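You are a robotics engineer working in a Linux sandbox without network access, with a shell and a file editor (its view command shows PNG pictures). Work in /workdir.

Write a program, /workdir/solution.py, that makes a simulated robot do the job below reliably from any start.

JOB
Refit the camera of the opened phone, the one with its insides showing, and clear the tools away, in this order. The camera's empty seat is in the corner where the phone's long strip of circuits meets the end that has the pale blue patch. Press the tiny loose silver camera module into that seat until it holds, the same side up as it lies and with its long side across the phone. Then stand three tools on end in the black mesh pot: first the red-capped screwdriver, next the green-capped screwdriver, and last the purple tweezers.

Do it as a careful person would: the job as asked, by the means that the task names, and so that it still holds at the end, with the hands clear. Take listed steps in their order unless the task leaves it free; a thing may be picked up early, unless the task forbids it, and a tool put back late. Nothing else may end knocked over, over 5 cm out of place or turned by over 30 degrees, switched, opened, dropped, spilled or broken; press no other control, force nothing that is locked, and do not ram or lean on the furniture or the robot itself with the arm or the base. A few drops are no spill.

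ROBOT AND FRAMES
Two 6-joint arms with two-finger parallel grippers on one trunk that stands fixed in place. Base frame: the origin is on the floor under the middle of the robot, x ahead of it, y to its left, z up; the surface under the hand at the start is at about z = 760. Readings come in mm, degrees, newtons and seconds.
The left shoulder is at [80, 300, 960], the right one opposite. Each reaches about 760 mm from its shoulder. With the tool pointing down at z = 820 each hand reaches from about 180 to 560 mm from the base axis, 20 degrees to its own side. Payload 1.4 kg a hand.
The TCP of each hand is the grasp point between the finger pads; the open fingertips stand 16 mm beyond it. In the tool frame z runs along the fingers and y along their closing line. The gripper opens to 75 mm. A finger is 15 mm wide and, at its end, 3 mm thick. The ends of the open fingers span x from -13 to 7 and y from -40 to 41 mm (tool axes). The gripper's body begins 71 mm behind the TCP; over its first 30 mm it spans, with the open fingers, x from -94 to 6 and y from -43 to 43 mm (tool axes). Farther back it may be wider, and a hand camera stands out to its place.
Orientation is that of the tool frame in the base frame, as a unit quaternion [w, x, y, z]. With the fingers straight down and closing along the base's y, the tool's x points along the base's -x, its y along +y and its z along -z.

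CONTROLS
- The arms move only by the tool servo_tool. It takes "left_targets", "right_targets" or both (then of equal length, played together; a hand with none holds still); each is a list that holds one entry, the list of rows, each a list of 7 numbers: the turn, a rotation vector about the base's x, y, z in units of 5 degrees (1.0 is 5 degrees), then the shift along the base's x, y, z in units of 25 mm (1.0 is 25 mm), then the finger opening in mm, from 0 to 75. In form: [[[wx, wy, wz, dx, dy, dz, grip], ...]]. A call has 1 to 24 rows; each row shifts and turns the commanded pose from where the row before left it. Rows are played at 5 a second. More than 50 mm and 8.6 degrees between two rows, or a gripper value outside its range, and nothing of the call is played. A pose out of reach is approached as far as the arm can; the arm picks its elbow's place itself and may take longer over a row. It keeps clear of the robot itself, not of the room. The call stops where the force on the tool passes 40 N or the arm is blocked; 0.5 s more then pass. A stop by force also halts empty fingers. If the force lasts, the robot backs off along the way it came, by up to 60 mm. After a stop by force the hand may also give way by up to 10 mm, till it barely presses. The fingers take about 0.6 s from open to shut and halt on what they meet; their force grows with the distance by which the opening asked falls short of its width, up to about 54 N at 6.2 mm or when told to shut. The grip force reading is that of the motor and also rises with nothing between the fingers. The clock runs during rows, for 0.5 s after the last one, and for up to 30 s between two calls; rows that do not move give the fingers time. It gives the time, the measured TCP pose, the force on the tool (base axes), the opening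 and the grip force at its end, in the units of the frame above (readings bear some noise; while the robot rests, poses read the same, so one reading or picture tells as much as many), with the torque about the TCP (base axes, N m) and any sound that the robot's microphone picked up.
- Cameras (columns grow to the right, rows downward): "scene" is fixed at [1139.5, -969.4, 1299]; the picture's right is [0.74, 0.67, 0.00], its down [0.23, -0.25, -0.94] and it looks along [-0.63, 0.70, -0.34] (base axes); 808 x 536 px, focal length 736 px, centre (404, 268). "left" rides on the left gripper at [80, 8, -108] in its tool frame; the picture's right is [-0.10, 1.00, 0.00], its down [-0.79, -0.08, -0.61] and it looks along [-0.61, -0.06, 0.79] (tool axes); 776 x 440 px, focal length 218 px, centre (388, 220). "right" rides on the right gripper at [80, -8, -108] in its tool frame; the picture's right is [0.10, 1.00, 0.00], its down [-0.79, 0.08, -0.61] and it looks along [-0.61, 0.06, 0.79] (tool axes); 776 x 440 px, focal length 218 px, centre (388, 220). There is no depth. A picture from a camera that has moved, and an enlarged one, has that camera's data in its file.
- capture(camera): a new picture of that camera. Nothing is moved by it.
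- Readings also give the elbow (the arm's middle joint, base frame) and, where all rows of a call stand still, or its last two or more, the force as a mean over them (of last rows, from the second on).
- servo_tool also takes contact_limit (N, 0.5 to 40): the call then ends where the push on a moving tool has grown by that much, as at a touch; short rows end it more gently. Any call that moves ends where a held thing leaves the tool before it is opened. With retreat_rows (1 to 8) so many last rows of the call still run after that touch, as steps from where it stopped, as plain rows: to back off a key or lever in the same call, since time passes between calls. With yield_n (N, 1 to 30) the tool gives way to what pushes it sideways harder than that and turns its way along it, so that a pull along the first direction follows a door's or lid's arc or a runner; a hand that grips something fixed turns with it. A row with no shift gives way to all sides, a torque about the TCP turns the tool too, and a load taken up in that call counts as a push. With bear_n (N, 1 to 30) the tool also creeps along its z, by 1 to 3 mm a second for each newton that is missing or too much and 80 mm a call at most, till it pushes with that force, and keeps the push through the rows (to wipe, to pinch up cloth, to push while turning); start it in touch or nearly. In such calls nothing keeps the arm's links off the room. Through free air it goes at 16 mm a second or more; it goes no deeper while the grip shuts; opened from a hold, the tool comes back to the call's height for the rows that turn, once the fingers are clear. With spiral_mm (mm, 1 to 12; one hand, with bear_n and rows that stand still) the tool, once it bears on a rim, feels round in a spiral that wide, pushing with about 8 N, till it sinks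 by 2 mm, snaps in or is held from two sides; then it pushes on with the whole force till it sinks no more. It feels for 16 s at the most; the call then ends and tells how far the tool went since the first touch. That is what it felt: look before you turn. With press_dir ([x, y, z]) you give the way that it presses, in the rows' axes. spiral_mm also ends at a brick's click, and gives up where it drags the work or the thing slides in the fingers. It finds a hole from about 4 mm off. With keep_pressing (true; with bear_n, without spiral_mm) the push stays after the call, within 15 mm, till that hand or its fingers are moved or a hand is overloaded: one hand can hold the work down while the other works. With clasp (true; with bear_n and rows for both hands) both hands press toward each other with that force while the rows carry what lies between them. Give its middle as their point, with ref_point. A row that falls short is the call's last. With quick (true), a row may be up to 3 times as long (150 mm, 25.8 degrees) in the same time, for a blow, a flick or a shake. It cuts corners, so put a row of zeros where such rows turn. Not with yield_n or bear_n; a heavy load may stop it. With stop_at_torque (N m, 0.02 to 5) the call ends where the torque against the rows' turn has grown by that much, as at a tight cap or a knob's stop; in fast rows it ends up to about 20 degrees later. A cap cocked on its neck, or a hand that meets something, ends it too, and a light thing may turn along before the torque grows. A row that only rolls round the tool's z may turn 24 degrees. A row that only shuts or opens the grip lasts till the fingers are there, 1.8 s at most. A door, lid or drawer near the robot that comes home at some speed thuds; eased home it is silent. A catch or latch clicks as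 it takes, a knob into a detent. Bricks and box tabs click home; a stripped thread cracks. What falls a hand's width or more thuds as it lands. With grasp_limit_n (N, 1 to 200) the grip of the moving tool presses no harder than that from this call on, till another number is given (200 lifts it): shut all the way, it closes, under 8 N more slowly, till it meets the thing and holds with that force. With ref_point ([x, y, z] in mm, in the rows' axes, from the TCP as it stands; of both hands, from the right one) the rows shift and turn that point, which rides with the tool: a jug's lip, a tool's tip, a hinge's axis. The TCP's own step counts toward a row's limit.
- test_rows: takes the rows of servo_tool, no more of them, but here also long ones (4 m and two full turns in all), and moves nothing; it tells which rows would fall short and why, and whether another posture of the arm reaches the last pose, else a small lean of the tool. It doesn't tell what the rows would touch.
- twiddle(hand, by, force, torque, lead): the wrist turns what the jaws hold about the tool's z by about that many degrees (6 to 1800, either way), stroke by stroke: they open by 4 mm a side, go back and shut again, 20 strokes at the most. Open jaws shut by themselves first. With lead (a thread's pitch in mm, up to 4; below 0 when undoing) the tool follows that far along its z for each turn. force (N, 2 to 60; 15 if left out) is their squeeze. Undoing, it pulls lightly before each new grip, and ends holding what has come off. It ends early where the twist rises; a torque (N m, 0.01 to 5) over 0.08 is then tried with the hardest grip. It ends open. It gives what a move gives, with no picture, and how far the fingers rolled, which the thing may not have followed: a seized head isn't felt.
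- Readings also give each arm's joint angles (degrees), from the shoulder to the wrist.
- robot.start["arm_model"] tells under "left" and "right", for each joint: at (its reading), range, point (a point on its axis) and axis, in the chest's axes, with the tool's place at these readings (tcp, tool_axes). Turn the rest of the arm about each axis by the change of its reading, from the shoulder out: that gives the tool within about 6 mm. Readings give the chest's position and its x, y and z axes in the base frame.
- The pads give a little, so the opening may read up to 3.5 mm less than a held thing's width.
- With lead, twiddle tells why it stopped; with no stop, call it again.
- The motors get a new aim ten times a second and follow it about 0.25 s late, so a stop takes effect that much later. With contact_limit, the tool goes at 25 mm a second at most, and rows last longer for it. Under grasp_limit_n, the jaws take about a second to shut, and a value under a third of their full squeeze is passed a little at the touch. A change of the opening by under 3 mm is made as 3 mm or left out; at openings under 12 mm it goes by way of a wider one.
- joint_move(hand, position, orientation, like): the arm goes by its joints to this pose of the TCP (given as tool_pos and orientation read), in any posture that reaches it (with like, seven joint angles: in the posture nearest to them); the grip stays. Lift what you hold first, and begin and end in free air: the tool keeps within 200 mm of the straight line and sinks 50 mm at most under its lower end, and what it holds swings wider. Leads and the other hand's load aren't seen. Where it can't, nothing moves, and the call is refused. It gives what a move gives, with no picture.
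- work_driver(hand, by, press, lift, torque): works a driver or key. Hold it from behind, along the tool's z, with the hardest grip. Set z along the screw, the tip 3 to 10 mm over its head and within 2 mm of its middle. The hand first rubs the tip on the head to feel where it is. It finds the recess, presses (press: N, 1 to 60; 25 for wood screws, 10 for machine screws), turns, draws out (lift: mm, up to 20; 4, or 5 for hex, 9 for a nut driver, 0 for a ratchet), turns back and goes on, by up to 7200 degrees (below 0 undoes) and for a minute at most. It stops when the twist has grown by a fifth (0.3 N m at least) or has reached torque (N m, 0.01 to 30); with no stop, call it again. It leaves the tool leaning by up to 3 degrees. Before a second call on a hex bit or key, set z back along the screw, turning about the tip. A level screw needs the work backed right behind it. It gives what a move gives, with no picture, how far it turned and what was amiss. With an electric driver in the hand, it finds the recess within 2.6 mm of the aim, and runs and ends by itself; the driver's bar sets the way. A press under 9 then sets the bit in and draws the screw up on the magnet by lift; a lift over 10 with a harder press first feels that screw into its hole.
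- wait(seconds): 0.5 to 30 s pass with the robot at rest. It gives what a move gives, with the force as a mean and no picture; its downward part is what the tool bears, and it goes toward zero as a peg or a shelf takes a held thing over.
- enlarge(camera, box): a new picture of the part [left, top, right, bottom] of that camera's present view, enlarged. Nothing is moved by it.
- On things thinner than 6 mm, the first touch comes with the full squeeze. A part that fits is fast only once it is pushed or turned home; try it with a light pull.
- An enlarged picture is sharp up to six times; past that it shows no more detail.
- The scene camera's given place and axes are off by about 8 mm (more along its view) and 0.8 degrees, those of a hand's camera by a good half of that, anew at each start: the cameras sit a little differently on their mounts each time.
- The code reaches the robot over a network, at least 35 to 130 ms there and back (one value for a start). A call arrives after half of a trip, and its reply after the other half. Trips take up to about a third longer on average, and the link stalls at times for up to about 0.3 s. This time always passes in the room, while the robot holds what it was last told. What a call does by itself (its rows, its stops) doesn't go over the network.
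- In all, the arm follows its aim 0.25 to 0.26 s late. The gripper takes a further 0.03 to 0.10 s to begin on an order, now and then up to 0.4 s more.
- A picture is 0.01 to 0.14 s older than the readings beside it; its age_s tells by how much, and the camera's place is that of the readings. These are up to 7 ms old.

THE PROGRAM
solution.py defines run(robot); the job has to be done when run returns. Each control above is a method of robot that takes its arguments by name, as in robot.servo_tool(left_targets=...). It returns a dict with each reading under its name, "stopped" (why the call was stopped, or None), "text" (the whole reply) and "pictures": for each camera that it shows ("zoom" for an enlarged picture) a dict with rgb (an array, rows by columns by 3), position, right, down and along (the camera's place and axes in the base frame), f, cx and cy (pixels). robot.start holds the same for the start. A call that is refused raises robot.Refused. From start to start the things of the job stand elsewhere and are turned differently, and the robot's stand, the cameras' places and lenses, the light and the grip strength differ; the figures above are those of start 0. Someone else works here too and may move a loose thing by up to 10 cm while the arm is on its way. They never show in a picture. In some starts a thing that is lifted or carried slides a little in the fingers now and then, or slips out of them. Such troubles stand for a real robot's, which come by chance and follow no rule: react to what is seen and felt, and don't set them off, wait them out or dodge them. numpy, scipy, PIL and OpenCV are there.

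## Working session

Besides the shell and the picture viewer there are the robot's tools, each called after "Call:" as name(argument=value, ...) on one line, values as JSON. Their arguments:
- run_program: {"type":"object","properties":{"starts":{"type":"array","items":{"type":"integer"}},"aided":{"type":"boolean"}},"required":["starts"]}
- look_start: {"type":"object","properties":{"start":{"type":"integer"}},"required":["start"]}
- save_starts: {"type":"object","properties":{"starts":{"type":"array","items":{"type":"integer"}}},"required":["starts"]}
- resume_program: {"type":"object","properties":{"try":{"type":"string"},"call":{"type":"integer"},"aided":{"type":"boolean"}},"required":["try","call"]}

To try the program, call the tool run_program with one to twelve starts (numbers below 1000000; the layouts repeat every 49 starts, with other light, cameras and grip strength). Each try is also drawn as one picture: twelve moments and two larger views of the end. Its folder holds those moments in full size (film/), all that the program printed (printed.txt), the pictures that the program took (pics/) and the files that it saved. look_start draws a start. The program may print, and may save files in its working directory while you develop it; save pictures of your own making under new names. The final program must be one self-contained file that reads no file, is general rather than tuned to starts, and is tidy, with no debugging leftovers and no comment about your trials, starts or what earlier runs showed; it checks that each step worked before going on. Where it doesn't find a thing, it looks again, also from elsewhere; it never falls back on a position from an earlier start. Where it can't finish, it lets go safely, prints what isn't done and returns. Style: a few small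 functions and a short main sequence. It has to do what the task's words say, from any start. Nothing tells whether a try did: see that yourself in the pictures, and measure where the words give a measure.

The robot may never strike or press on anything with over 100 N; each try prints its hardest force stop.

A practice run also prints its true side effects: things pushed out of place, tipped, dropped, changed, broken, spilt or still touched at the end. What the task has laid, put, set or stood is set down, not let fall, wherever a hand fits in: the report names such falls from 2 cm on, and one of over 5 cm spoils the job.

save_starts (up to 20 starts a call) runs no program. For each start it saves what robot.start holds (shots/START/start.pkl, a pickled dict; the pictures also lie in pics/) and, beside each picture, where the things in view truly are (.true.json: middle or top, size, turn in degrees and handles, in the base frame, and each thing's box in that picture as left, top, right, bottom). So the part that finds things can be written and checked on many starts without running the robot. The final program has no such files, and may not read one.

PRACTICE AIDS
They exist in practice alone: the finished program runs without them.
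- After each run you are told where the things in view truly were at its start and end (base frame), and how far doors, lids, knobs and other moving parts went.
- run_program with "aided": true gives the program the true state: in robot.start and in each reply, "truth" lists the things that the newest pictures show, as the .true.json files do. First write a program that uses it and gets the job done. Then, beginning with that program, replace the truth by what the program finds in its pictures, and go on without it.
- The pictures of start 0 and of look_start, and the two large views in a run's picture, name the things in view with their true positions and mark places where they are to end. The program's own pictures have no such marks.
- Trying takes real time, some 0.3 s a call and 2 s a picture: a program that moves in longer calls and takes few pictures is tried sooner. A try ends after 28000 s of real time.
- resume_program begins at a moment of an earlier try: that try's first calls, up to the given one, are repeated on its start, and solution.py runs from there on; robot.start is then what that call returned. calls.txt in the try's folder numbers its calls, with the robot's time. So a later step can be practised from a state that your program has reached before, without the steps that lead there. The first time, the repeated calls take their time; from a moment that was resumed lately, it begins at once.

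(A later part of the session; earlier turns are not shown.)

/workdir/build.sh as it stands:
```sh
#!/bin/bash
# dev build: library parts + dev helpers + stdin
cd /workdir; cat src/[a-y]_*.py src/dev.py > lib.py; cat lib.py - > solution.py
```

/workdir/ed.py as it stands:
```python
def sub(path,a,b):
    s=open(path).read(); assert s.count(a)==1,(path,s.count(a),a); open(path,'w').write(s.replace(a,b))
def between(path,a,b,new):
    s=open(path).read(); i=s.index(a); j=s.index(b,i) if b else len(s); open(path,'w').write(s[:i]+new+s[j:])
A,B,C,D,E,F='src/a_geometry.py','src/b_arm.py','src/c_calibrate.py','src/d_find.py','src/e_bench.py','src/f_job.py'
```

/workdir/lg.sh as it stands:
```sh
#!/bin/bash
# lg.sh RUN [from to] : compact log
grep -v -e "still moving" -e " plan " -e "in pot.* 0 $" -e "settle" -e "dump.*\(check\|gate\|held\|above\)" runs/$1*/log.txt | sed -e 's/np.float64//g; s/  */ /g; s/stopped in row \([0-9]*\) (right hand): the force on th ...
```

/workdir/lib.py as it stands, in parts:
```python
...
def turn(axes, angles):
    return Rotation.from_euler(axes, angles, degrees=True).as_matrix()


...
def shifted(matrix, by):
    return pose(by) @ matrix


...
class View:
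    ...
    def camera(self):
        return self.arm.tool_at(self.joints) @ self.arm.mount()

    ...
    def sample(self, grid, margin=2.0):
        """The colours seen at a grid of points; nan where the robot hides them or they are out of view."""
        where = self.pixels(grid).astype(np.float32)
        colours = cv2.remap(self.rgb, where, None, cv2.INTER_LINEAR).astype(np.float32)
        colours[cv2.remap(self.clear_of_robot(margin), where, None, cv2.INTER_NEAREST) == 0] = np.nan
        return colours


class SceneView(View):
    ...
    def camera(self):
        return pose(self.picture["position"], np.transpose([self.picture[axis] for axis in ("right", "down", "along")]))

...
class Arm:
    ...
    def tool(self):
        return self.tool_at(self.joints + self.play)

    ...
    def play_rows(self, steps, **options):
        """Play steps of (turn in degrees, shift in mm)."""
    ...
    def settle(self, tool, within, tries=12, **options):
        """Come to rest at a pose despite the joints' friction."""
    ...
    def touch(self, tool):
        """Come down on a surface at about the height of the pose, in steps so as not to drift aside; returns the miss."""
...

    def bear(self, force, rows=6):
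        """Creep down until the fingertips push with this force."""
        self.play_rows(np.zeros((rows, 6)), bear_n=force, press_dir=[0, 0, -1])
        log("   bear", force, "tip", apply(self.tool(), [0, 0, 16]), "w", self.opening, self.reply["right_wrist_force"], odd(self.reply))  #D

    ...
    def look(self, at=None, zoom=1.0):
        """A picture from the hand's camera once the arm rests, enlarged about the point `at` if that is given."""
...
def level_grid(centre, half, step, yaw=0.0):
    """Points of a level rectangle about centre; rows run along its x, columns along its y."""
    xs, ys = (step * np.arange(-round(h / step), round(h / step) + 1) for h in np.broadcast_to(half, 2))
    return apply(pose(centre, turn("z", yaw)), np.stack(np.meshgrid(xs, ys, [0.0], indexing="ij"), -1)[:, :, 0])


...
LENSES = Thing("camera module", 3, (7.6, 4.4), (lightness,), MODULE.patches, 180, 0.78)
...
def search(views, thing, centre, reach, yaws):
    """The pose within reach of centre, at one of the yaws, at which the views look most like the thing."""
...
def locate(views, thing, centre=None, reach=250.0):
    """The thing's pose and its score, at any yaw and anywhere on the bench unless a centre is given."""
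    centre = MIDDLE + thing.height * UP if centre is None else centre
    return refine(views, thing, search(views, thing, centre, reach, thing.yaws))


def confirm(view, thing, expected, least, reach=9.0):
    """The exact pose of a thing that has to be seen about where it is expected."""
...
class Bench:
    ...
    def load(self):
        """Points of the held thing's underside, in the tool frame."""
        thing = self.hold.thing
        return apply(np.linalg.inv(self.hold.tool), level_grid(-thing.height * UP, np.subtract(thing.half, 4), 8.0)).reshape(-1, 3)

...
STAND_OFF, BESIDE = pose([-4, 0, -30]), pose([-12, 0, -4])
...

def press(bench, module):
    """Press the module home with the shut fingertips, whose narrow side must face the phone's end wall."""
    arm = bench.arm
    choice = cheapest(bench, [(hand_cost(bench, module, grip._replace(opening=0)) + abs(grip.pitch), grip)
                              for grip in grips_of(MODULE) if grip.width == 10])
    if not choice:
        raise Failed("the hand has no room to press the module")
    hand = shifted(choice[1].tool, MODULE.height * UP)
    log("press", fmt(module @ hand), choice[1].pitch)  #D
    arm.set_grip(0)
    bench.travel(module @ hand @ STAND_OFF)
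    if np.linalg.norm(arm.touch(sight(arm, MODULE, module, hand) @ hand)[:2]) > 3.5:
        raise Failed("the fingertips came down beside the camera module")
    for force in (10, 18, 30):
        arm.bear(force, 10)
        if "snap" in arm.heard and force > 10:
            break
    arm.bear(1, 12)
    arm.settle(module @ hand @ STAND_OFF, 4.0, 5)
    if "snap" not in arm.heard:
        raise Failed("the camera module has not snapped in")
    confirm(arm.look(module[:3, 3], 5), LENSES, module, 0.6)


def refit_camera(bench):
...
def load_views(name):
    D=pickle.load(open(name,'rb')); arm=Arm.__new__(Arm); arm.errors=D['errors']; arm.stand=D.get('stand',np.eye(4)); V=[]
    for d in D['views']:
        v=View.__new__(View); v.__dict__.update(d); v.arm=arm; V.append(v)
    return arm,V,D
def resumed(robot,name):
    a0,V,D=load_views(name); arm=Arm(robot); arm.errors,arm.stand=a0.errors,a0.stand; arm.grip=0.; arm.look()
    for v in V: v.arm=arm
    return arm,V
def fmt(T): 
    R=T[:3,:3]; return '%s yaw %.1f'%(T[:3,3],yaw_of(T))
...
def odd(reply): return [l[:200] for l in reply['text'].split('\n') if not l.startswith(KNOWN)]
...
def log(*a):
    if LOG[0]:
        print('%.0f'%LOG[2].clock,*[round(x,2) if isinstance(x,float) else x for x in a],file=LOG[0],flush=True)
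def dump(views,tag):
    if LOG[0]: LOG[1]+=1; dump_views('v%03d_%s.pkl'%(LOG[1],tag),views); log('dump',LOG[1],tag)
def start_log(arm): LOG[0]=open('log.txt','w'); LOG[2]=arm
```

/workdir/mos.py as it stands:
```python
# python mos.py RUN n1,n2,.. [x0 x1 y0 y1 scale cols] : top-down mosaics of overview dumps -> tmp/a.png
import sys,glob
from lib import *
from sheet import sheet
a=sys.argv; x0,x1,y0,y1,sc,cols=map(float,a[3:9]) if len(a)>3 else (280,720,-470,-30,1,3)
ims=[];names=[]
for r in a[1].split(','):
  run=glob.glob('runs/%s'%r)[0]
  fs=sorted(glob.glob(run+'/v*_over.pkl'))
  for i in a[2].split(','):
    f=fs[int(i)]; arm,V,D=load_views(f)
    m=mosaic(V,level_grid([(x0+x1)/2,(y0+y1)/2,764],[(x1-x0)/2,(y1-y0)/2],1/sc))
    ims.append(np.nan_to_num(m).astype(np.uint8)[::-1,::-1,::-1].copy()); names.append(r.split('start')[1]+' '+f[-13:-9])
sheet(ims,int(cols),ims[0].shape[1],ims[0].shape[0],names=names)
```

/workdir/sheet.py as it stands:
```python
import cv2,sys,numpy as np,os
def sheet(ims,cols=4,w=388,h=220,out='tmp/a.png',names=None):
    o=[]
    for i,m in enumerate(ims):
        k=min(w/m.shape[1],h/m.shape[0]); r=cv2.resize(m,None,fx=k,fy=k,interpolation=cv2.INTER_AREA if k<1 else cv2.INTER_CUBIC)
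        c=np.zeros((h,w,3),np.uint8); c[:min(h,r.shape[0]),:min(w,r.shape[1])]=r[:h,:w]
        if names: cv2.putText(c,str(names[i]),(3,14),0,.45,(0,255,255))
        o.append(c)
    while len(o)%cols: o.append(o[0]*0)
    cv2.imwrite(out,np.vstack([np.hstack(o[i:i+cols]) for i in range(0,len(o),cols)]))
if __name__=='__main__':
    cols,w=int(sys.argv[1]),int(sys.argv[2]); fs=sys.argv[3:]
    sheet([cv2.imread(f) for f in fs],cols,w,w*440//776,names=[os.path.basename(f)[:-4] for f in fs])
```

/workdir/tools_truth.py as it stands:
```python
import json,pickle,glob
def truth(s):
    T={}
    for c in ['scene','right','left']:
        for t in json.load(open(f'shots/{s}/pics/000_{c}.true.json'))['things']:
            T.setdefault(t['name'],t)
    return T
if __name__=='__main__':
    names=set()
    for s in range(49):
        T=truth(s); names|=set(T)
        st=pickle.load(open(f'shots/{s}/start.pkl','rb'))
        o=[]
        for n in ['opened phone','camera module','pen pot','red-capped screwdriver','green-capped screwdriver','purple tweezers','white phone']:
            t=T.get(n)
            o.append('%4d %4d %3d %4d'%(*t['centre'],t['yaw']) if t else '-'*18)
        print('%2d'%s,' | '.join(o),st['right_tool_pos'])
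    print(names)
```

Call:
resume_program(try="026_start241", call=199)

```text
start 241: the program ran to its end; ended at 289 s after 16 calls; force stops 0; side effects: none; picture: runs/028_start241/film.png
truly, at the start (base frame, mm): opened phone middle [431.0, -103.0, 763.0], turned -7.0 degrees; red-capped screwdriver middle [428.0, -267.0, 766.0], turned 87.0 degrees; pen pot middle [585.0, -161.0, 809.0], turned 127.0 degrees; green-capped screwdriver middle [432.0, -310.0, 766.0], turned 87.0 degrees; purple tweezers middle [553.0, -313.0, 766.0], turned 39.0 degrees; steel pry card middle [413.0, -310.0, 760.0], turned -138.0 degrees; green swivel cap middle [493.0, -302.0, 770.0], turned to -2.9 degrees (shut 0.0, open 360.0); red swivel cap middle [489.0, -259.0, 770.0], turned to -2.9 degrees (shut 0.0, open 360.0); heating plate switch middle [413.0, -418.0, 780.0], turned to -11.0 degrees (shut -11.0, open 11.0); steel tweezers leg middle [498.0, -329.0, 763.0], turned to -0.0 degrees (shut 0.0, open 1.0); steel tweezers middle [493.0, -325.0, 763.0], turned -154.0 degrees; purple tweezers leg middle [549.0, -313.0, 766.0], turned to -0.0 degrees (shut 0.0, open 1.0); camera module middle [490.0, -170.0, 761.0], turned -82.0 degrees; tape roll middle [566.0, -370.0, 770.0], turned -160.0 degrees; bubble wrap middle [582.0, -366.0, 761.0], its own corners [[533.0, -314.0, 761.0], [527.0, -410.0, 761.0], [631.0, -418.0, 761.0], [637.0, -322.0, 761.0]], 100% lying open; screen heating plate middle [511.0, -494.0, 771.0], turned -93.0 degrees
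truly, at the end (base frame, mm): opened phone middle [429.0, -104.0, 763.0], turned -6.0 degrees; red-capped screwdriver middle [428.0, -267.0, 766.0], turned 87.0 degrees; pen pot middle [585.0, -161.0, 809.0], turned 127.0 degrees; green-capped screwdriver middle [432.0, -310.0, 766.0], turned 87.0 degrees; purple tweezers middle [553.0, -313.0, 766.0], turned 39.0 degrees; camera module middle [364.0, -80.0, 763.0], turned -5.0 degrees; opened phone side key middle [393.0, -62.0, 764.0], slid to -0.0 (shut 0.0, open 1.0); cracked black phone middle [455.0, -4.0, 764.0], turned -88.0 degrees; cracked black phone side key middle [492.0, -39.0, 764.0], slid to -0.0 (shut 0.0, open 1.0); white phone middle [456.0, 79.0, 765.0], turned -85.0 degrees; white phone side key middle [495.0, 46.0, 765.0], slid to -0.0 (shut 0.0, open 1.0); yellowed phone case middle [456.0, 79.0, 765.0], turned -85.0 degrees; red swivel cap middle [489.0, -259.0, 770.0], turned to -2.9 degrees (shut 0.0, open 360.0); steel pry card middle [413.0, -310.0, 760.0], turned -138.0 degrees; alcohol bottle middle [580.0, 73.0, 808.0], turned 14.0 degrees; lid middle [580.0, 73.0, 852.0], turned 14.0 degrees
truly, parts that move: green swivel cap turns from 0 (shut) to 360 (open) degrees: -2.9 at the start, -2.9 to -2.9 on the way, -2.9 at the end; red swivel cap turns from 0 (shut) to 360 (open) degrees: -2.9 at the start, -2.9 to -2.9 on the way, -2.9 at the end; heating plate switch turns from -11 (shut) to 11 (open) degrees: -11 at the start, -11 to -11 on the way, -11 at the end; steel tweezers leg turns from 0 (shut) to 1 (open) degrees: -0 at the start, -0 to -0 on the way, -0 at the end; purple tweezers leg turns from 0 (shut) to 1 (open) degrees: -0 at the start, -0 to -0 on the way, -0 at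 the end; heating plate dial turns from 0 (shut) to 240 (open) degrees: 0 at the start, 0 to 0 on the way, 0 at the end; white phone side key slides from 0 (shut) to 1 (open) mm: -0 at the start, -0 to -0 on the way, -0 at the end; cracked black phone side key slides from 0 (shut) to 1 (open) mm: -0 at the start, -0 to -0 on the way, -0 at the end
272.0 [-0.32  0.88  0.04] [-3.9, -3.1, 4.2] []
273.1 [-0.26  1.57 -1.23] [-2.8, -3.9, 5.1] []
274.3 [ 1.34  3.88 -1.31] [-1.8, -2.9, 5.0] []
275.5 [ 1.37  3.99 -1.26] [1.6, 1.5, 6.5] []
276.6 [ 0.86  4.18 -1.65] [2.9, 1.4, 7.7] []
[ 1.2   4.11 -1.78] []
[ 1.27  4.17 -3.08] []
```

```bash
cd /workdir && python - <<'E'
import glob
from lib import *
from sheet import sheet
ims=[];names=[]
for f in ['runs/026_start241/v020_confirm.pkl','runs/026_start241/v021_confirm.pkl']+glob.glob('runs/028*/v001*')+sorted(glob.glob('runs/026_start241/v*confirm.pkl'))[-2:]+sorted(glob.glob('runs/026_start243/v*confirm.pkl'))[3:6]:
    arm,V,D=load_views(f); v=V[0]
    c=np.array([355.5,-74.5,763.]) if '243' not in f else np.array([449.,-210,763])
    p,s=locate([v],LENSES,c,20)
    im=np.nan_to_num(v.sample(level_grid(np.r_[p[:2,3],761],(19,14),0.1,82.5 if '243' not in f else 267))).astype(np.uint8)[...,::-1].copy()
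    ims.append(np.uint8(255*(im/255.)**0.6)); names.append(f[5:8]+f[-20:-12]); print(fmt(p),s,v.camera()[:3,3])
sheet(ims,4,281,381,names=names)
E
```

```text
[356.88 -75.62 763.  ] yaw 83.9 0.964954567753931 [272.79 -73.46 931.85]
[355.26 -73.98 763.  ] yaw 83.9 0.9839477148601686 [ 353.22 -152.76  925.5 ]
[352.49 -75.33 763.  ] yaw 84.5 0.9806314036856032 [ 348.51 -143.18  924.32]
[358.01 -74.22 763.  ] yaw 82.9 0.9856092107399049 [ 353.44 -153.64  923.68]
[358.57 -74.35 763.  ] yaw 82.8 0.9868655445491332 [ 353.57 -152.86  925.59]
[ 460.16 -208.02  763.  ] yaw 87.5 0.9636636525929045 [ 353.97 -219.19  914.12]
[ 460.14 -208.68  763.  ] yaw 87.7 0.9685451555698138 [ 450.09 -127.57  916.79]
[ 460.23 -207.74  763.  ] yaw 87.8 0.9710512410398581 [ 451.18 -126.8   917.99]
```

View /workdir/tmp/a.png

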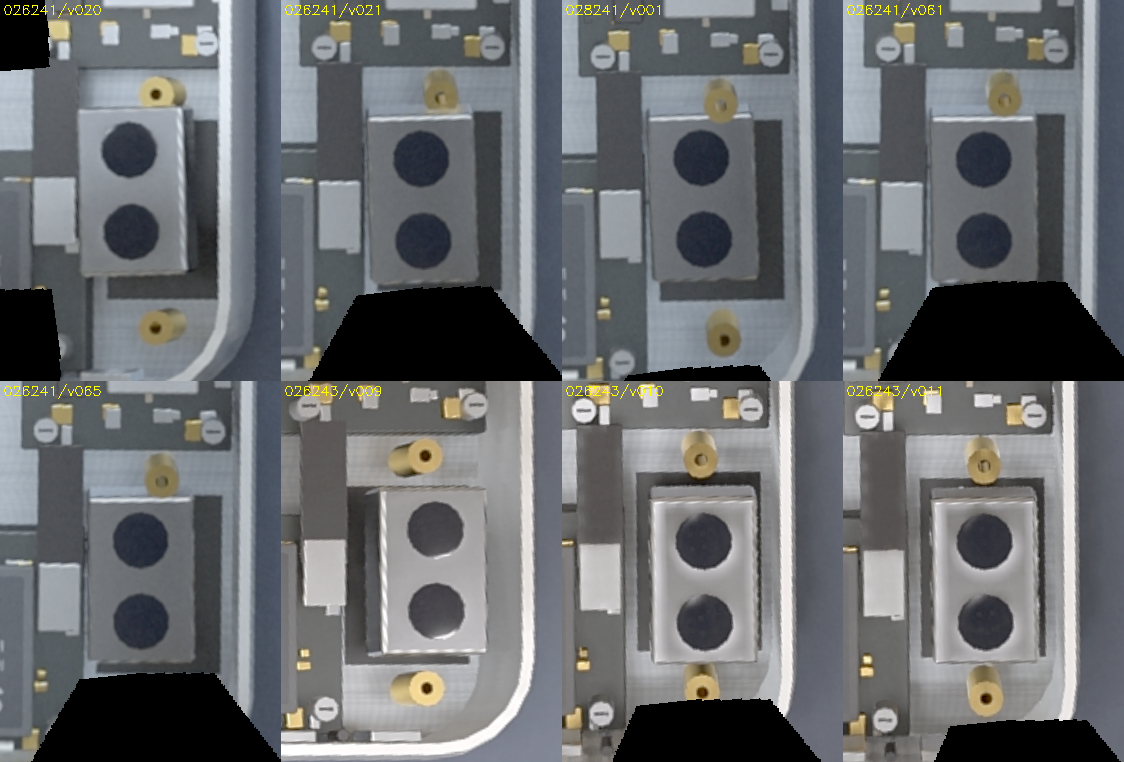

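```bash
cd /workdir && cat > tmp/exp2.txt <<'E'
def run(robot):
    robot.start['pictures']=robot.capture(camera='right')['pictures']
    arm,V=resumed(robot,'/workdir/runs/026_start241/v021_confirm.pkl'); start_log(arm)
    t0=arm.tool(); by=np.array([-3,7,0.])
    for i in range(14):
        miss=(t0[:3,3]+by-arm.tool()[:3,3])*[1,1,0]
        if miss@by<1 or 'snap' in arm.heard: break
        arm.play_rows([np.r_[0,0,0,miss/np.linalg.norm(miss)*0.7]]*3,bear_n=3,press_dir=[0,0,-1])
        print(round(arm.clock),arm.tool()[:3,3]-t0[:3,3],arm.reply['right_wrist_force'],odd(arm.reply))
        dump([arm.look(np.array([355,-74,763.]),5)],'confirm')
    for f in (10,18):
        arm.bear(f,10); print(arm.tool()[:3,3]-t0[:3,3],odd(arm.reply))
    arm.bear(1,12)
    arm.settle(arm.tool()@STAND_OFF,4.,5)
    dump([arm.look(np.array([355,-74,763.]),5)],'confirm')
E
./build.sh < tmp/exp2.txt
```

```text
(no output)
```

Call:
resume_program(try="026_start241", call=199)

```text
start 241: the program crashed; ended at 287 s after 23 calls; force stops 1, the hardest at 40 N; side effects: none; picture: runs/029_start241/film.png
truly, at the start (base frame, mm): opened phone middle [431.0, -103.0, 763.0], turned -7.0 degrees; red-capped screwdriver middle [428.0, -267.0, 766.0], turned 87.0 degrees; pen pot middle [585.0, -161.0, 809.0], turned 127.0 degrees; green-capped screwdriver middle [432.0, -310.0, 766.0], turned 87.0 degrees; purple tweezers middle [553.0, -313.0, 766.0], turned 39.0 degrees; steel pry card middle [413.0, -310.0, 760.0], turned -138.0 degrees; green swivel cap middle [493.0, -302.0, 770.0], turned to -2.9 degrees (shut 0.0, open 360.0); red swivel cap middle [489.0, -259.0, 770.0], turned to -2.9 degrees (shut 0.0, open 360.0); heating plate switch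 middle [413.0, -418.0, 780.0], turned to -11.0 degrees (shut -11.0, open 11.0); steel tweezers leg middle [498.0, -329.0, 763.0], turned to -0.0 degrees (shut 0.0, open 1.0); steel tweezers middle [493.0, -325.0, 763.0], turned -154.0 degrees; purple tweezers leg middle [549.0, -313.0, 766.0], turned to -0.0 degrees (shut 0.0, open 1.0); camera module middle [490.0, -170.0, 761.0], turned -82.0 degrees; tape roll middle [566.0, -370.0, 770.0], turned -160.0 degrees; bubble wrap middle [582.0, -366.0, 761.0], its own corners [[533.0, -314.0, 761.0], [527.0, -410.0, 761.0], [631.0, -418.0, 761.0], [637.0, -322.0, 761.0]], 100% lying open; screen heating plate middle [511.0, -494.0, 771.0], turned -93.0 degrees
truly, at the end (base frame, mm): opened phone middle [431.0, -104.0, 763.0], turned -7.0 degrees; red-capped screwdriver middle [428.0, -267.0, 766.0], turned 87.0 degrees; pen pot middle [585.0, -161.0, 809.0], turned 127.0 degrees; green-capped screwdriver middle [432.0, -310.0, 766.0], turned 87.0 degrees; purple tweezers middle [553.0, -313.0, 766.0], turned 39.0 degrees; camera module middle [367.0, -79.0, 763.0], turned -7.0 degrees; opened phone side key middle [396.0, -61.0, 764.0], slid to -0.0 (shut 0.0, open 1.0); cracked black phone middle [455.0, -4.0, 764.0], turned -88.0 degrees; cracked black phone side key middle [492.0, -39.0, 764.0], slid to -0.0 (shut 0.0, open 1.0); white phone side key middle [495.0, 46.0, 765.0], slid to -0.0 (shut 0.0, open 1.0); white phone middle [456.0, 79.0, 765.0], turned -85.0 degrees; yellowed phone case middle [456.0, 79.0, 765.0], turned -85.0 degrees; red swivel cap middle [489.0, -259.0, 770.0], turned to -2.9 degrees (shut 0.0, open 360.0); steel pry card middle [413.0, -310.0, 760.0], turned -138.0 degrees; green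 swivel cap middle [493.0, -302.0, 770.0], turned to -2.9 degrees (shut 0.0, open 360.0); alcohol bottle middle [580.0, 73.0, 808.0], turned 14.0 degrees
truly, parts that move: green swivel cap turns from 0 (shut) to 360 (open) degrees: -2.9 at the start, -2.9 to -2.9 on the way, -2.9 at the end; red swivel cap turns from 0 (shut) to 360 (open) degrees: -2.9 at the start, -2.9 to -2.9 on the way, -2.9 at the end; heating plate switch turns from -11 (shut) to 11 (open) degrees: -11 at the start, -11 to -11 on the way, -11 at the end; steel tweezers leg turns from 0 (shut) to 1 (open) degrees: -0 at the start, -0 to -0 on the way, -0 at the end; purple tweezers leg turns from 0 (shut) to 1 (open) degrees: -0 at the start, -0 to -0 on the way, -0 at the end; cracked black phone side key slides from 0 (shut) to 1 (open) mm: -0 at the start, -0 to -0 on the way, -0 at the end; white phone side key slides from 0 (shut) to 1 (open) mm: -0 at the start, -0 to -0 on the way, -0 at the end; opened phone side key slides from 0 (shut) to 1 (open) mm: -0 at the start, -0 to -0 on the way, -0 at the end
272 [ 0.78  0.82 -1.08] [-6.0, -4.7, 4.9] []
274 [ 0.62  1.33 -1.07] [-2.6, -3.4, 5.6] []
276 [ 0.52  1.84 -1.08] [-2.8, -3.5, 5.4] []
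279 [ 0.27  2.22 -1.06] [-2.5, -3.3, 6.5] []
281 [ 0.24  3.1  -1.32] [-1.8, -4.3, 6.1] []
283 [ 0.05  3.55 -1.29] [-0.8, -4.4, 6.4] []
Traceback (most recent call last):
  File "solution.py", line 1067, in run
    arm.play_rows([np.r_[0,0,0,miss/np.linalg.norm(miss)*0.7]]*3,bear_n=3,press_dir=[0,0,-1])
    ~~~~~~~~~~~~~^^^^^^^^^^^^^^^^^^^^^^^^^^^^^^^^^^^^^^^^^^^^^^^^^^^^^^^^^^^^^^^^^^^^^^^^^^^^
  File "solution.py", line 246, in play_rows
    raise Stopped(reply["stopped"])
<run_path>.Stopped: stopped in row 3 (right hand): the force on the tool passed its limit at 40 N (the readings are from after the stop); the commanded pose is now the measured one
```

```bash
cd /workdir && python - <<'E'
import glob,pickle
from sheet import sheet
fs=sorted(glob.glob('runs/029*/v0*'))
fs=fs[::2]+fs[-1:]
sheet([pickle.load(open(f,'rb'))['views'][0]['rgb'][100:340,250:530,::-1].copy() for f in fs],5,280,240,names=[f[-16:-12] for f in fs])
E
```

```text
(no output)
```

View /workdir/tmp/a.png

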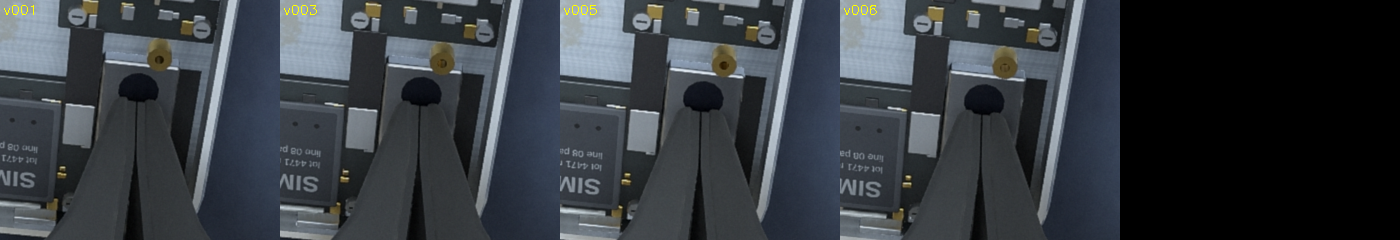

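```bash
cd /workdir && cat > tmp/exp2.txt <<'E'
def measure(arm):
    c=np.array([355.5,-74.5,763.]); v=arm.look(c,5); dump([v],'confirm')
    p,s=locate([v],LENSES,c+[0,0,1.5],12)
    g=level_grid(np.r_[p[:2,3],764],(19,8),0.2,82.5); im=v.sample(g,0.5); m=np.nan_to_num(np.log((im[...,0]+12)/(im[...,2]+12)))>0.5
    h=len(g)//2; posts=(g[:h][m[:h]].mean(0)+g[h:][m[h:]].mean(0))/2
    print('module-posts',turn('z',-82.5)@(p[:3,3]-posts),s,m[:h].sum(),m[h:].sum()); return p,posts
def run(robot):
    robot.start['pictures']=robot.capture(camera='right')['pictures']
    arm,V=resumed(robot,'/workdir/runs/026_start241/v021_confirm.pkl'); start_log(arm)
    t0=arm.tool(); arm.bear(1,6)
    up=shifted(t0@STAND_OFF,[0,6,0])
    arm.settle(up,4.,5); p,posts=measure(arm)
    for force,n,step in ((1,8,1.),(1,10,1.5),(2,12,2.),(5,12,2.)):
        t=t0.copy(); t[:2,3]=p[:2,3]; t[2,3]=780
        arm.touch(t); t1=arm.tool()
        d=(posts-p[:3,3])*[1,1,0]; d/=np.linalg.norm(d)
        try: arm.play_rows([np.r_[0,0,0,d*step]]*n,bear_n=force,press_dir=[0,0,-1])
        except Stopped as e: print(e)
        print(force,n,step,d,arm.tool()[:3,3]-t1[:3,3],arm.reply['right_wrist_force'],odd(arm.reply))
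        arm.bear(10,10); print(odd(arm.reply)); arm.bear(1,12)
        arm.settle(up,4.,5); p,posts=measure(arm)
        if 'snap' in arm.heard: break
E
./build.sh < tmp/exp2.txt
```

```text
(no output)
```

Call:
resume_program(try="026_start241", call=199)

```text
start 241: the program ran to its end; ended at 313 s after 38 calls; force stops 0; side effects: none; picture: runs/030_start241/film.png
truly, at the start (base frame, mm): opened phone middle [431.0, -103.0, 763.0], turned -7.0 degrees; red-capped screwdriver middle [428.0, -267.0, 766.0], turned 87.0 degrees; pen pot middle [585.0, -161.0, 809.0], turned 127.0 degrees; green-capped screwdriver middle [432.0, -310.0, 766.0], turned 87.0 degrees; purple tweezers middle [553.0, -313.0, 766.0], turned 39.0 degrees; steel pry card middle [413.0, -310.0, 760.0], turned -138.0 degrees; green swivel cap middle [493.0, -302.0, 770.0], turned to -2.9 degrees (shut 0.0, open 360.0); red swivel cap middle [489.0, -259.0, 770.0], turned to -2.9 degrees (shut 0.0, open 360.0); heating plate switch middle [413.0, -418.0, 780.0], turned to -11.0 degrees (shut -11.0, open 11.0); steel tweezers leg middle [498.0, -329.0, 763.0], turned to -0.0 degrees (shut 0.0, open 1.0); steel tweezers middle [493.0, -325.0, 763.0], turned -154.0 degrees; purple tweezers leg middle [549.0, -313.0, 766.0], turned to -0.0 degrees (shut 0.0, open 1.0); camera module middle [490.0, -170.0, 761.0], turned -82.0 degrees; tape roll middle [566.0, -370.0, 770.0], turned -160.0 degrees; bubble wrap middle [582.0, -366.0, 761.0], its own corners [[533.0, -314.0, 761.0], [527.0, -410.0, 761.0], [631.0, -418.0, 761.0], [637.0, -322.0, 761.0]], 100% lying open; screen heating plate middle [511.0, -494.0, 771.0], turned -93.0 degrees
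truly, at the end (base frame, mm): opened phone middle [426.0, -102.0, 763.0], turned -7.0 degrees; red-capped screwdriver middle [428.0, -267.0, 766.0], turned 87.0 degrees; pen pot middle [585.0, -161.0, 809.0], turned 127.0 degrees; green-capped screwdriver middle [432.0, -310.0, 766.0], turned 87.0 degrees; purple tweezers middle [553.0, -313.0, 766.0], turned 39.0 degrees; camera module middle [360.0, -76.0, 763.0], turned -6.0 degrees; opened phone side key middle [391.0, -60.0, 764.0], slid to -0.0 (shut 0.0, open 1.0); cracked black phone middle [455.0, -4.0, 764.0], turned -88.0 degrees; cracked black phone side key middle [492.0, -39.0, 764.0], slid to -0.0 (shut 0.0, open 1.0); white phone middle [456.0, 79.0, 765.0], turned -85.0 degrees; yellowed phone case middle [456.0, 79.0, 765.0], turned -85.0 degrees; white phone side key middle [495.0, 46.0, 765.0], slid to -0.0 (shut 0.0, open 1.0); red swivel cap middle [489.0, -259.0, 770.0], turned to -2.9 degrees (shut 0.0, open 360.0); alcohol bottle middle [580.0, 73.0, 808.0], turned 14.0 degrees; steel pry card middle [413.0, -310.0, 760.0], turned -138.0 degrees; lid middle [580.0, 73.0, 852.0], turned 14.0 degrees
truly, parts that move: green swivel cap turns from 0 (shut) to 360 (open) degrees: -2.9 at the start, -2.9 to -2.9 on the way, -2.9 at the end; red swivel cap turns from 0 (shut) to 360 (open) degrees: -2.9 at the start, -2.9 to -2.9 on the way, -2.9 at the end; heating plate switch turns from -11 (shut) to 11 (open) degrees: -11 at the start, -11 to -11 on the way, -11 at the end; steel tweezers leg turns from 0 (shut) to 1 (open) degrees: -0 at the start, -0 to -0 on the way, -0 at the end; purple tweezers leg turns from 0 (shut) to 1 (open) degrees: -0 at the start, -0 to -0 on the way, -0 at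 the end; cracked black phone side key slides from 0 (shut) to 1 (open) mm: -0 at the start, -0 to -0 on the way, -0 at the end; white phone side key slides from 0 (shut) to 1 (open) mm: -0 at the start, -0 to -0 on the way, -0 at the end; opened phone side key slides from 0 (shut) to 1 (open) mm: -0 at the start, -0 to -0 on the way, -0 at the end
module-posts [-0.52 -1.58  0.5 ] 0.9825798004925531 240 181
1 8 1.0 [-0.9   0.43 -0.  ] [-0.95  0.81 -0.65] [3.6, 2.8, 6.1] []
[]
module-posts [-1.51 -1.52  0.5 ] 0.9887709790719261 248 182
1 10 1.5 [-0.61  0.79 -0.  ] [-3.13  5.01 -0.19] [-1.7, -4.2, 3.7] ['heard: snap']
[]
module-posts [ 0.51 -0.38  0.5 ] 0.9927014233914746 219 186
```

```bash
cd /workdir
python - <<'E'
from ed import *
sub(B,'''    def bear(self, force, rows=6):
        """Creep down until the fingertips push with this force."""
        self.play_rows(np.zeros((rows, 6)), bear_n=force, press_dir=[0, 0, -1])''','''    def bear(self, force, rows=6, wipe=(0, 0)):
        """Creep down until the fingertips push with this force, and wipe by that much a row."""
        self.play_rows([[0, 0, 0, *wipe, 0]] * rows, bear_n=force, press_dir=[0, 0, -1])''')
sub(F,'def press(bench, module):','def press(bench, module, seat):')
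sub(F,'''    arm.bear(1, 12)
    arm.settle(module @ hand @ STAND_OFF, 4.0, 5)
    if "snap" not in arm.heard:
        raise''','''    arm.bear(1, 12)
    snapped, to_middle = "snap" in arm.heard, (seat - module)[:2, 3]
    if not snapped:
        arm.bear(1, 10, wipe=1.5 * to_middle / np.linalg.norm(to_middle))
    arm.settle(module @ hand @ STAND_OFF, 4.0, 5)
    if not snapped:
        raise''')
sub(F,"    press(bench, module)\n","    press(bench, module, seat)\n")
E
./build.sh </dev/null; python mos.py '026_start238' 0,1,5 400 620 -230 -10 2 3; cp tmp/a.png tmp/b.png; python mos.py '026_start200' -3,-2,-1 330 600 -440 -220 2 3; python -c "
import cv2,numpy as np
a,b=cv2.imread('tmp/b.png'),cv2.imread('tmp/a.png'); w=max(a.shape[1],b.shape[1]); p=lambda i:np.pad(i,((0,0),(0,w-i.shape[1]),(0,0))); cv2.imwrite('tmp/a.png',np.vstack([p(a),p(b)]))"
```

```text
(no output)
```

View /workdir/tmp/a.png

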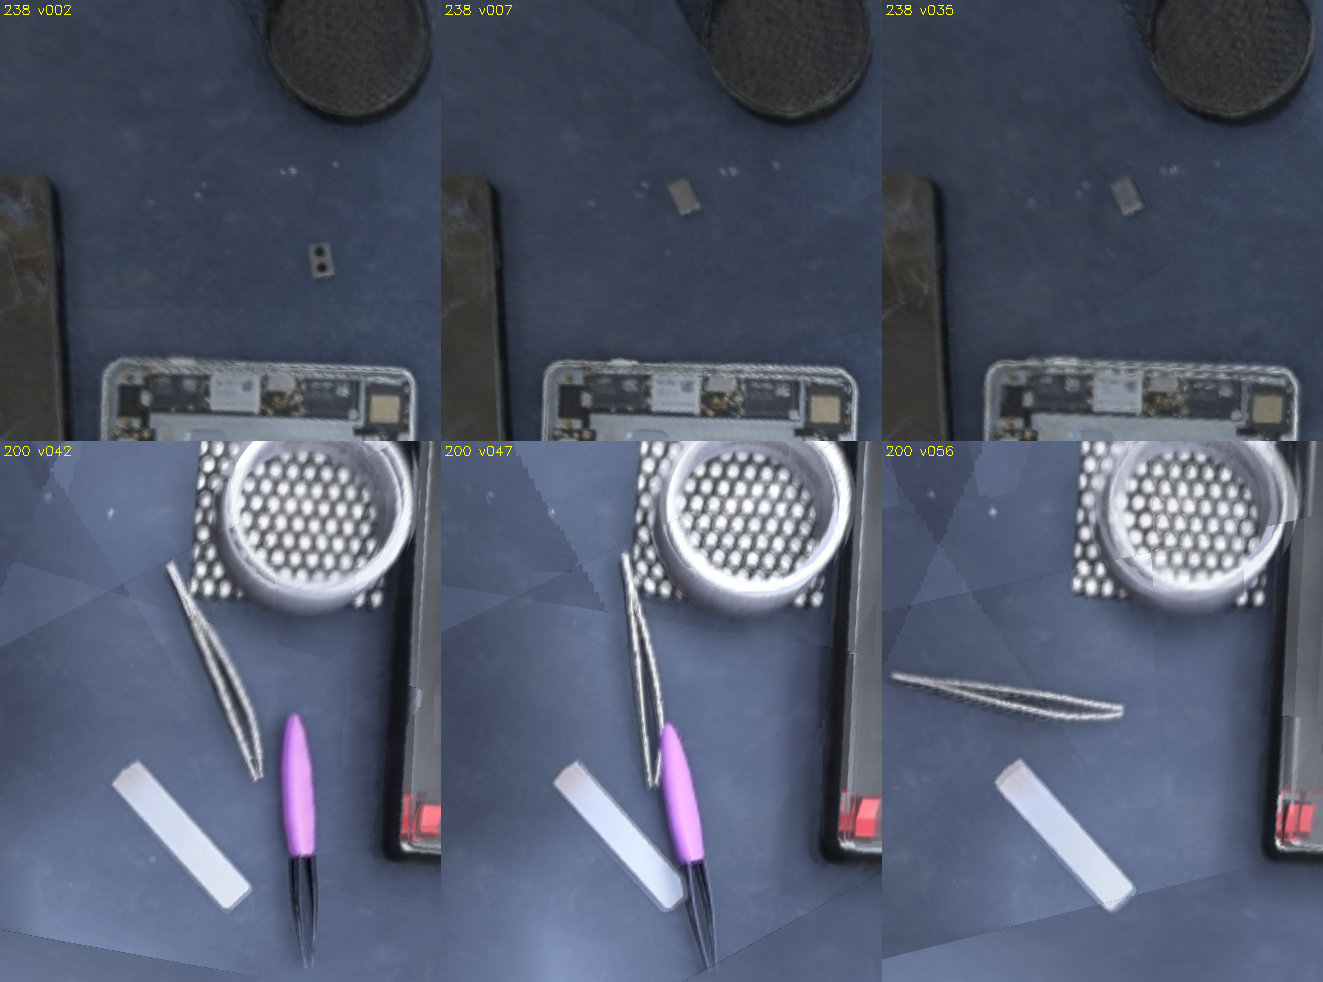

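```bash
cd /workdir
cat > slips.py <<'E'
import glob,re,sys
for run in sorted(sum([glob.glob('runs/%s_*'%a) for a in sys.argv[1:]],[])):
    what=lvl=None
    for l in open(run+'/log.txt'):
        m=re.search(r' find (module|red|green|purple)',l)
        if m: what=m.group(1)
        if ' shut ' in l: lvl='-'
        if ' carry ' in l: lvl=l.split()[2]
        if 'left the tool' in l or 'slipped' in l:
            z=re.findall(r'\[ *([-\d. ]+)\] yaw',l)
            print(run[5:],what,lvl,z[-1] if z else '')
E
python slips.py 022 024 025 026; echo; cat runs/02[256]_*/log.txt | grep -c " shut "; ./lg.sh 026_start234 90 760 | grep -e TROUBLE -e "find [mrg]" -e "find pu" -e "in pot g" | cut -c1-110
```

```text
022_start207 module - 341.16 -139.61  817.29
022_start208 module - 344.05 -234.56  813.2 
022_start210 module - 350.44 -214.46  823.65
022_start211 module - 488.95 -167.09  803.99
022_start211 module - 487.13 -167.49  804.03
022_start211 green - 458.81 -304.77  902.88
022_start213 purple - 358.21 -396.43  837.55
024_start207 module 775.0 360.95 -172.56  798.1 
024_start211 module 775.0 465.7  -216.03  794.25
024_start213 module 788.0 480.7  -139.92  815.13
025_start216 green - 460.89 -359.42  855.38
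025_start226 module 775.0 421.61 -108.75  788.26
025_start229 module 775.0 408.52 -160.51  805.77
026_start200 module 788.0 372.69 -213.54  807.45
026_start200 purple - 428.5  -368.27  842.32
026_start232 purple - 524.88 -224.99  851.67
026_start232 purple - 518.33 -228.31  865.18
026_start234 module 775.0 483.4  -146.86  802.1 
026_start234 module 775.0 315.82 -156.29  797.  
026_start234 module 775.0 366.98 -101.55  798.19
026_start236 green - 458.21 -307.94  849.42
026_start238 module 788.0 502.64 -114.74  818.54
026_start241 module 775.0 367.22 -75.23 791.92

192
114 TROUBLE stopped in row 6 (right hand): the held thing left the tool [] [ 483.4 -146.86 802.1 ] yaw -93.4 0
137 find module [ 487.54 -158.8 763. ] yaw 179.9 0.86
170 TROUBLE stopped in row 6 (right hand): the held thing left the tool [] [ 315.82 -156.29 797. ] yaw 170.6 0
193 find module [ 488.22 -335.14 763. ] yaw 24.1 0.49
264 find module [ 482.69 -336.37 763. ] yaw 23.2 0.47
295 TROUBLE stopped in row 9 (right hand): the held thing left the tool [] [ 366.98 -101.55 798.19] yaw 155.4 
318 find module [ 345.51 -108.7 763. ] yaw 70.8 0.8
402 find red [ 428.46 -270.73 767. ] yaw -172.5 0.8
486 find green [ 433.3 -313.5 767. ] yaw -175.0 0.71
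556 find green [ 572.07 -471.06 767. ] yaw 148.4 0.5
556 TROUBLE the green is not to be seen [] [ 531.08 -177.77 947.78] yaw 178.1 21.0
577 in pot green 961 [ 627.64 -143.3 880.1 ]
599 in pot green 1032 [ 627.4 -141.93 880.2 ]
599 find purple tweezers [ 546.23 -318.95 765. ] yaw 37.9 0.79
673 in pot green 1028 [ 626.86 -145.18 880.54]
673 find purple tweezers [ 488.54 -213.83 765. ] yaw 100.2 0.84
744 in pot green 769 [ 625.14 -146.71 874.74]
```

```bash
cd /workdir && cat t_plan.py
```

```text
from lib import *
import lib
from tools_truth import truth
arm,V,D=load_views('tmp/cal0.pkl'); arm.errors=arm.errors*0; arm.stand=np.eye(4); arm.grip=0; arm.opening=5
G=bench_grid(2.0,2.0)
def boxmask(c,yaw,hx,hy):
    l=apply(np.linalg.inv(pose([*c[:2],762],turn('z',yaw))),G); return (np.abs(l[...,0])<hx)&(np.abs(l[...,1])<hy)
def scene(s):
    T=truth(s); m=T['camera module']['centre']; dx,dy=m[0]-440,m[1]+170
    P={PHONE:pose([*T['opened phone']['centre'][:2],763],turn('z',T['opened phone']['yaw'])),MODULE:pose([*m[:2],763],turn('z',8)),
       RED:pose([382+dx,-267+dy,767],turn('z',-173)),GREEN:pose([386+dx,-310+dy,767],turn('z',-173)),
       TWEEZERS:pose([*T['purple tweezers']['centre'][:2],765],turn('z',T['purple tweezers']['yaw'])),POT:pose([*T['pen pot']['centre'][:2],766])}
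    fixed=(G[...,0]<243+dx)|(G[...,0]>700+dx)|boxmask([461+dx,-494+dy],-3,120,82)|boxmask([530+dx,-368+dy],0,55,55)|boxmask([443+dx,-325+dy],26,58,8)|boxmask([363+dx,-310+dy],42,45,10)|boxmask([410+dx,30+dy],0,80,80)
    return P,fixed
def clutter(P,fixed,gone=()):
    c=fixed.copy()
    for t,p in P.items():
        if t not in gone: c|=boxmask(p[:3,3],yaw_of(p),*{PHONE:(80,40),MODULE:(10,7),POT:(42,42)}.get(t,(65,9)))
    return np.uint8(c)
class FakeArm(Arm):
    def __init__(s): s.errors=arm.errors; s.stand=np.eye(4); s.grip=0; s.opening=12; s.T=None; s.path=[]
    def tool(s): return s.T
    def settle(s,t,*a,**k): s.T=t; s.path.append(t)
    def move(s,*t,**k): s.T=t[-1]; s.path+=t
def test(s,P,fixed,things,draw=None):
    a=FakeArm(); b=Bench(a); b.pot=P[POT]; o=[]; gone=[]; im=None
    for th,lean in things:
        place=P[th]; r=''; t0=time.time()
        seat=P[PHONE]@SEAT_IN_PHONE
        goals=[(0,seat@pose(9*UP,turn('z',sp))) for sp in (0,180)] if th is MODULE else places_in_pot(b,lean)
        try:
            for k in range(3):
                b.heights=np.float32(CLUTTER*clutter({**P,th:place},fixed,gone))
                if th is MODULE:
                    b.mark(PHONE,P[PHONE])
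                    if b.height_at(place[:3,3],8)%CLUTTER: r+='NOTFLAT'
                b.mark(th,place)
                if im is None: im=cv2.resize(np.uint8(np.sqrt(b.heights)*40),None,fx=2,fy=2,interpolation=0)
                g,goal,direct=plan(b,th,place,goals,True); b.hold=g
                r+='%s(a%d w%d p%d c%d)'%('D' if direct else 'R',g.along,g.width,g.pitch,grip_cost(b,place,g))
                if not direct or th is MODULE:
                    a.T=place@g.tool; a.path=[]; t=goal@g.tool
                    b.carry(b.raised(t@pose([-12,0,-4]),TABLE+15) if direct else t)
                    pts=np.array([(p@np.linalg.inv(g.tool))[:3,3] for p in a.path]); r+='L%d'%(pts[:,2].max()-th.height-760)
                    if th is MODULE: cv2.polylines(im,[np.int32(pts[:,1::-1]-G[0,0,1::-1])],False,255,2)
                if direct:
                    if th is not MODULE:
                        u=b.raised(goal@g.tool); d=np.linalg.norm((u-goal@g.tool)[:2,3]); b.level=912
                        if d>1 or not a.reaches(u): r+=' DRAWN%d'%d
                    break
                place=goal
        except Failed as e: r+='FAIL '+str(e)
        o.append(r+(' %ds'%(time.time()-t0) if time.time()-t0>15 else '')); gone.append(th)
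    cv2.imwrite('tmp/route%02d.png'%s,im[30:500,170:560][::-1,::-1])
    print(s,' | '.join(o),flush=True)
if __name__=='__main__':
    for s in eval(sys.argv[1]):
        P,fixed=scene(s); test(s,P,fixed,[(MODULE,0),(RED,40),(GREEN,-40),(TWEEZERS,0)])
```

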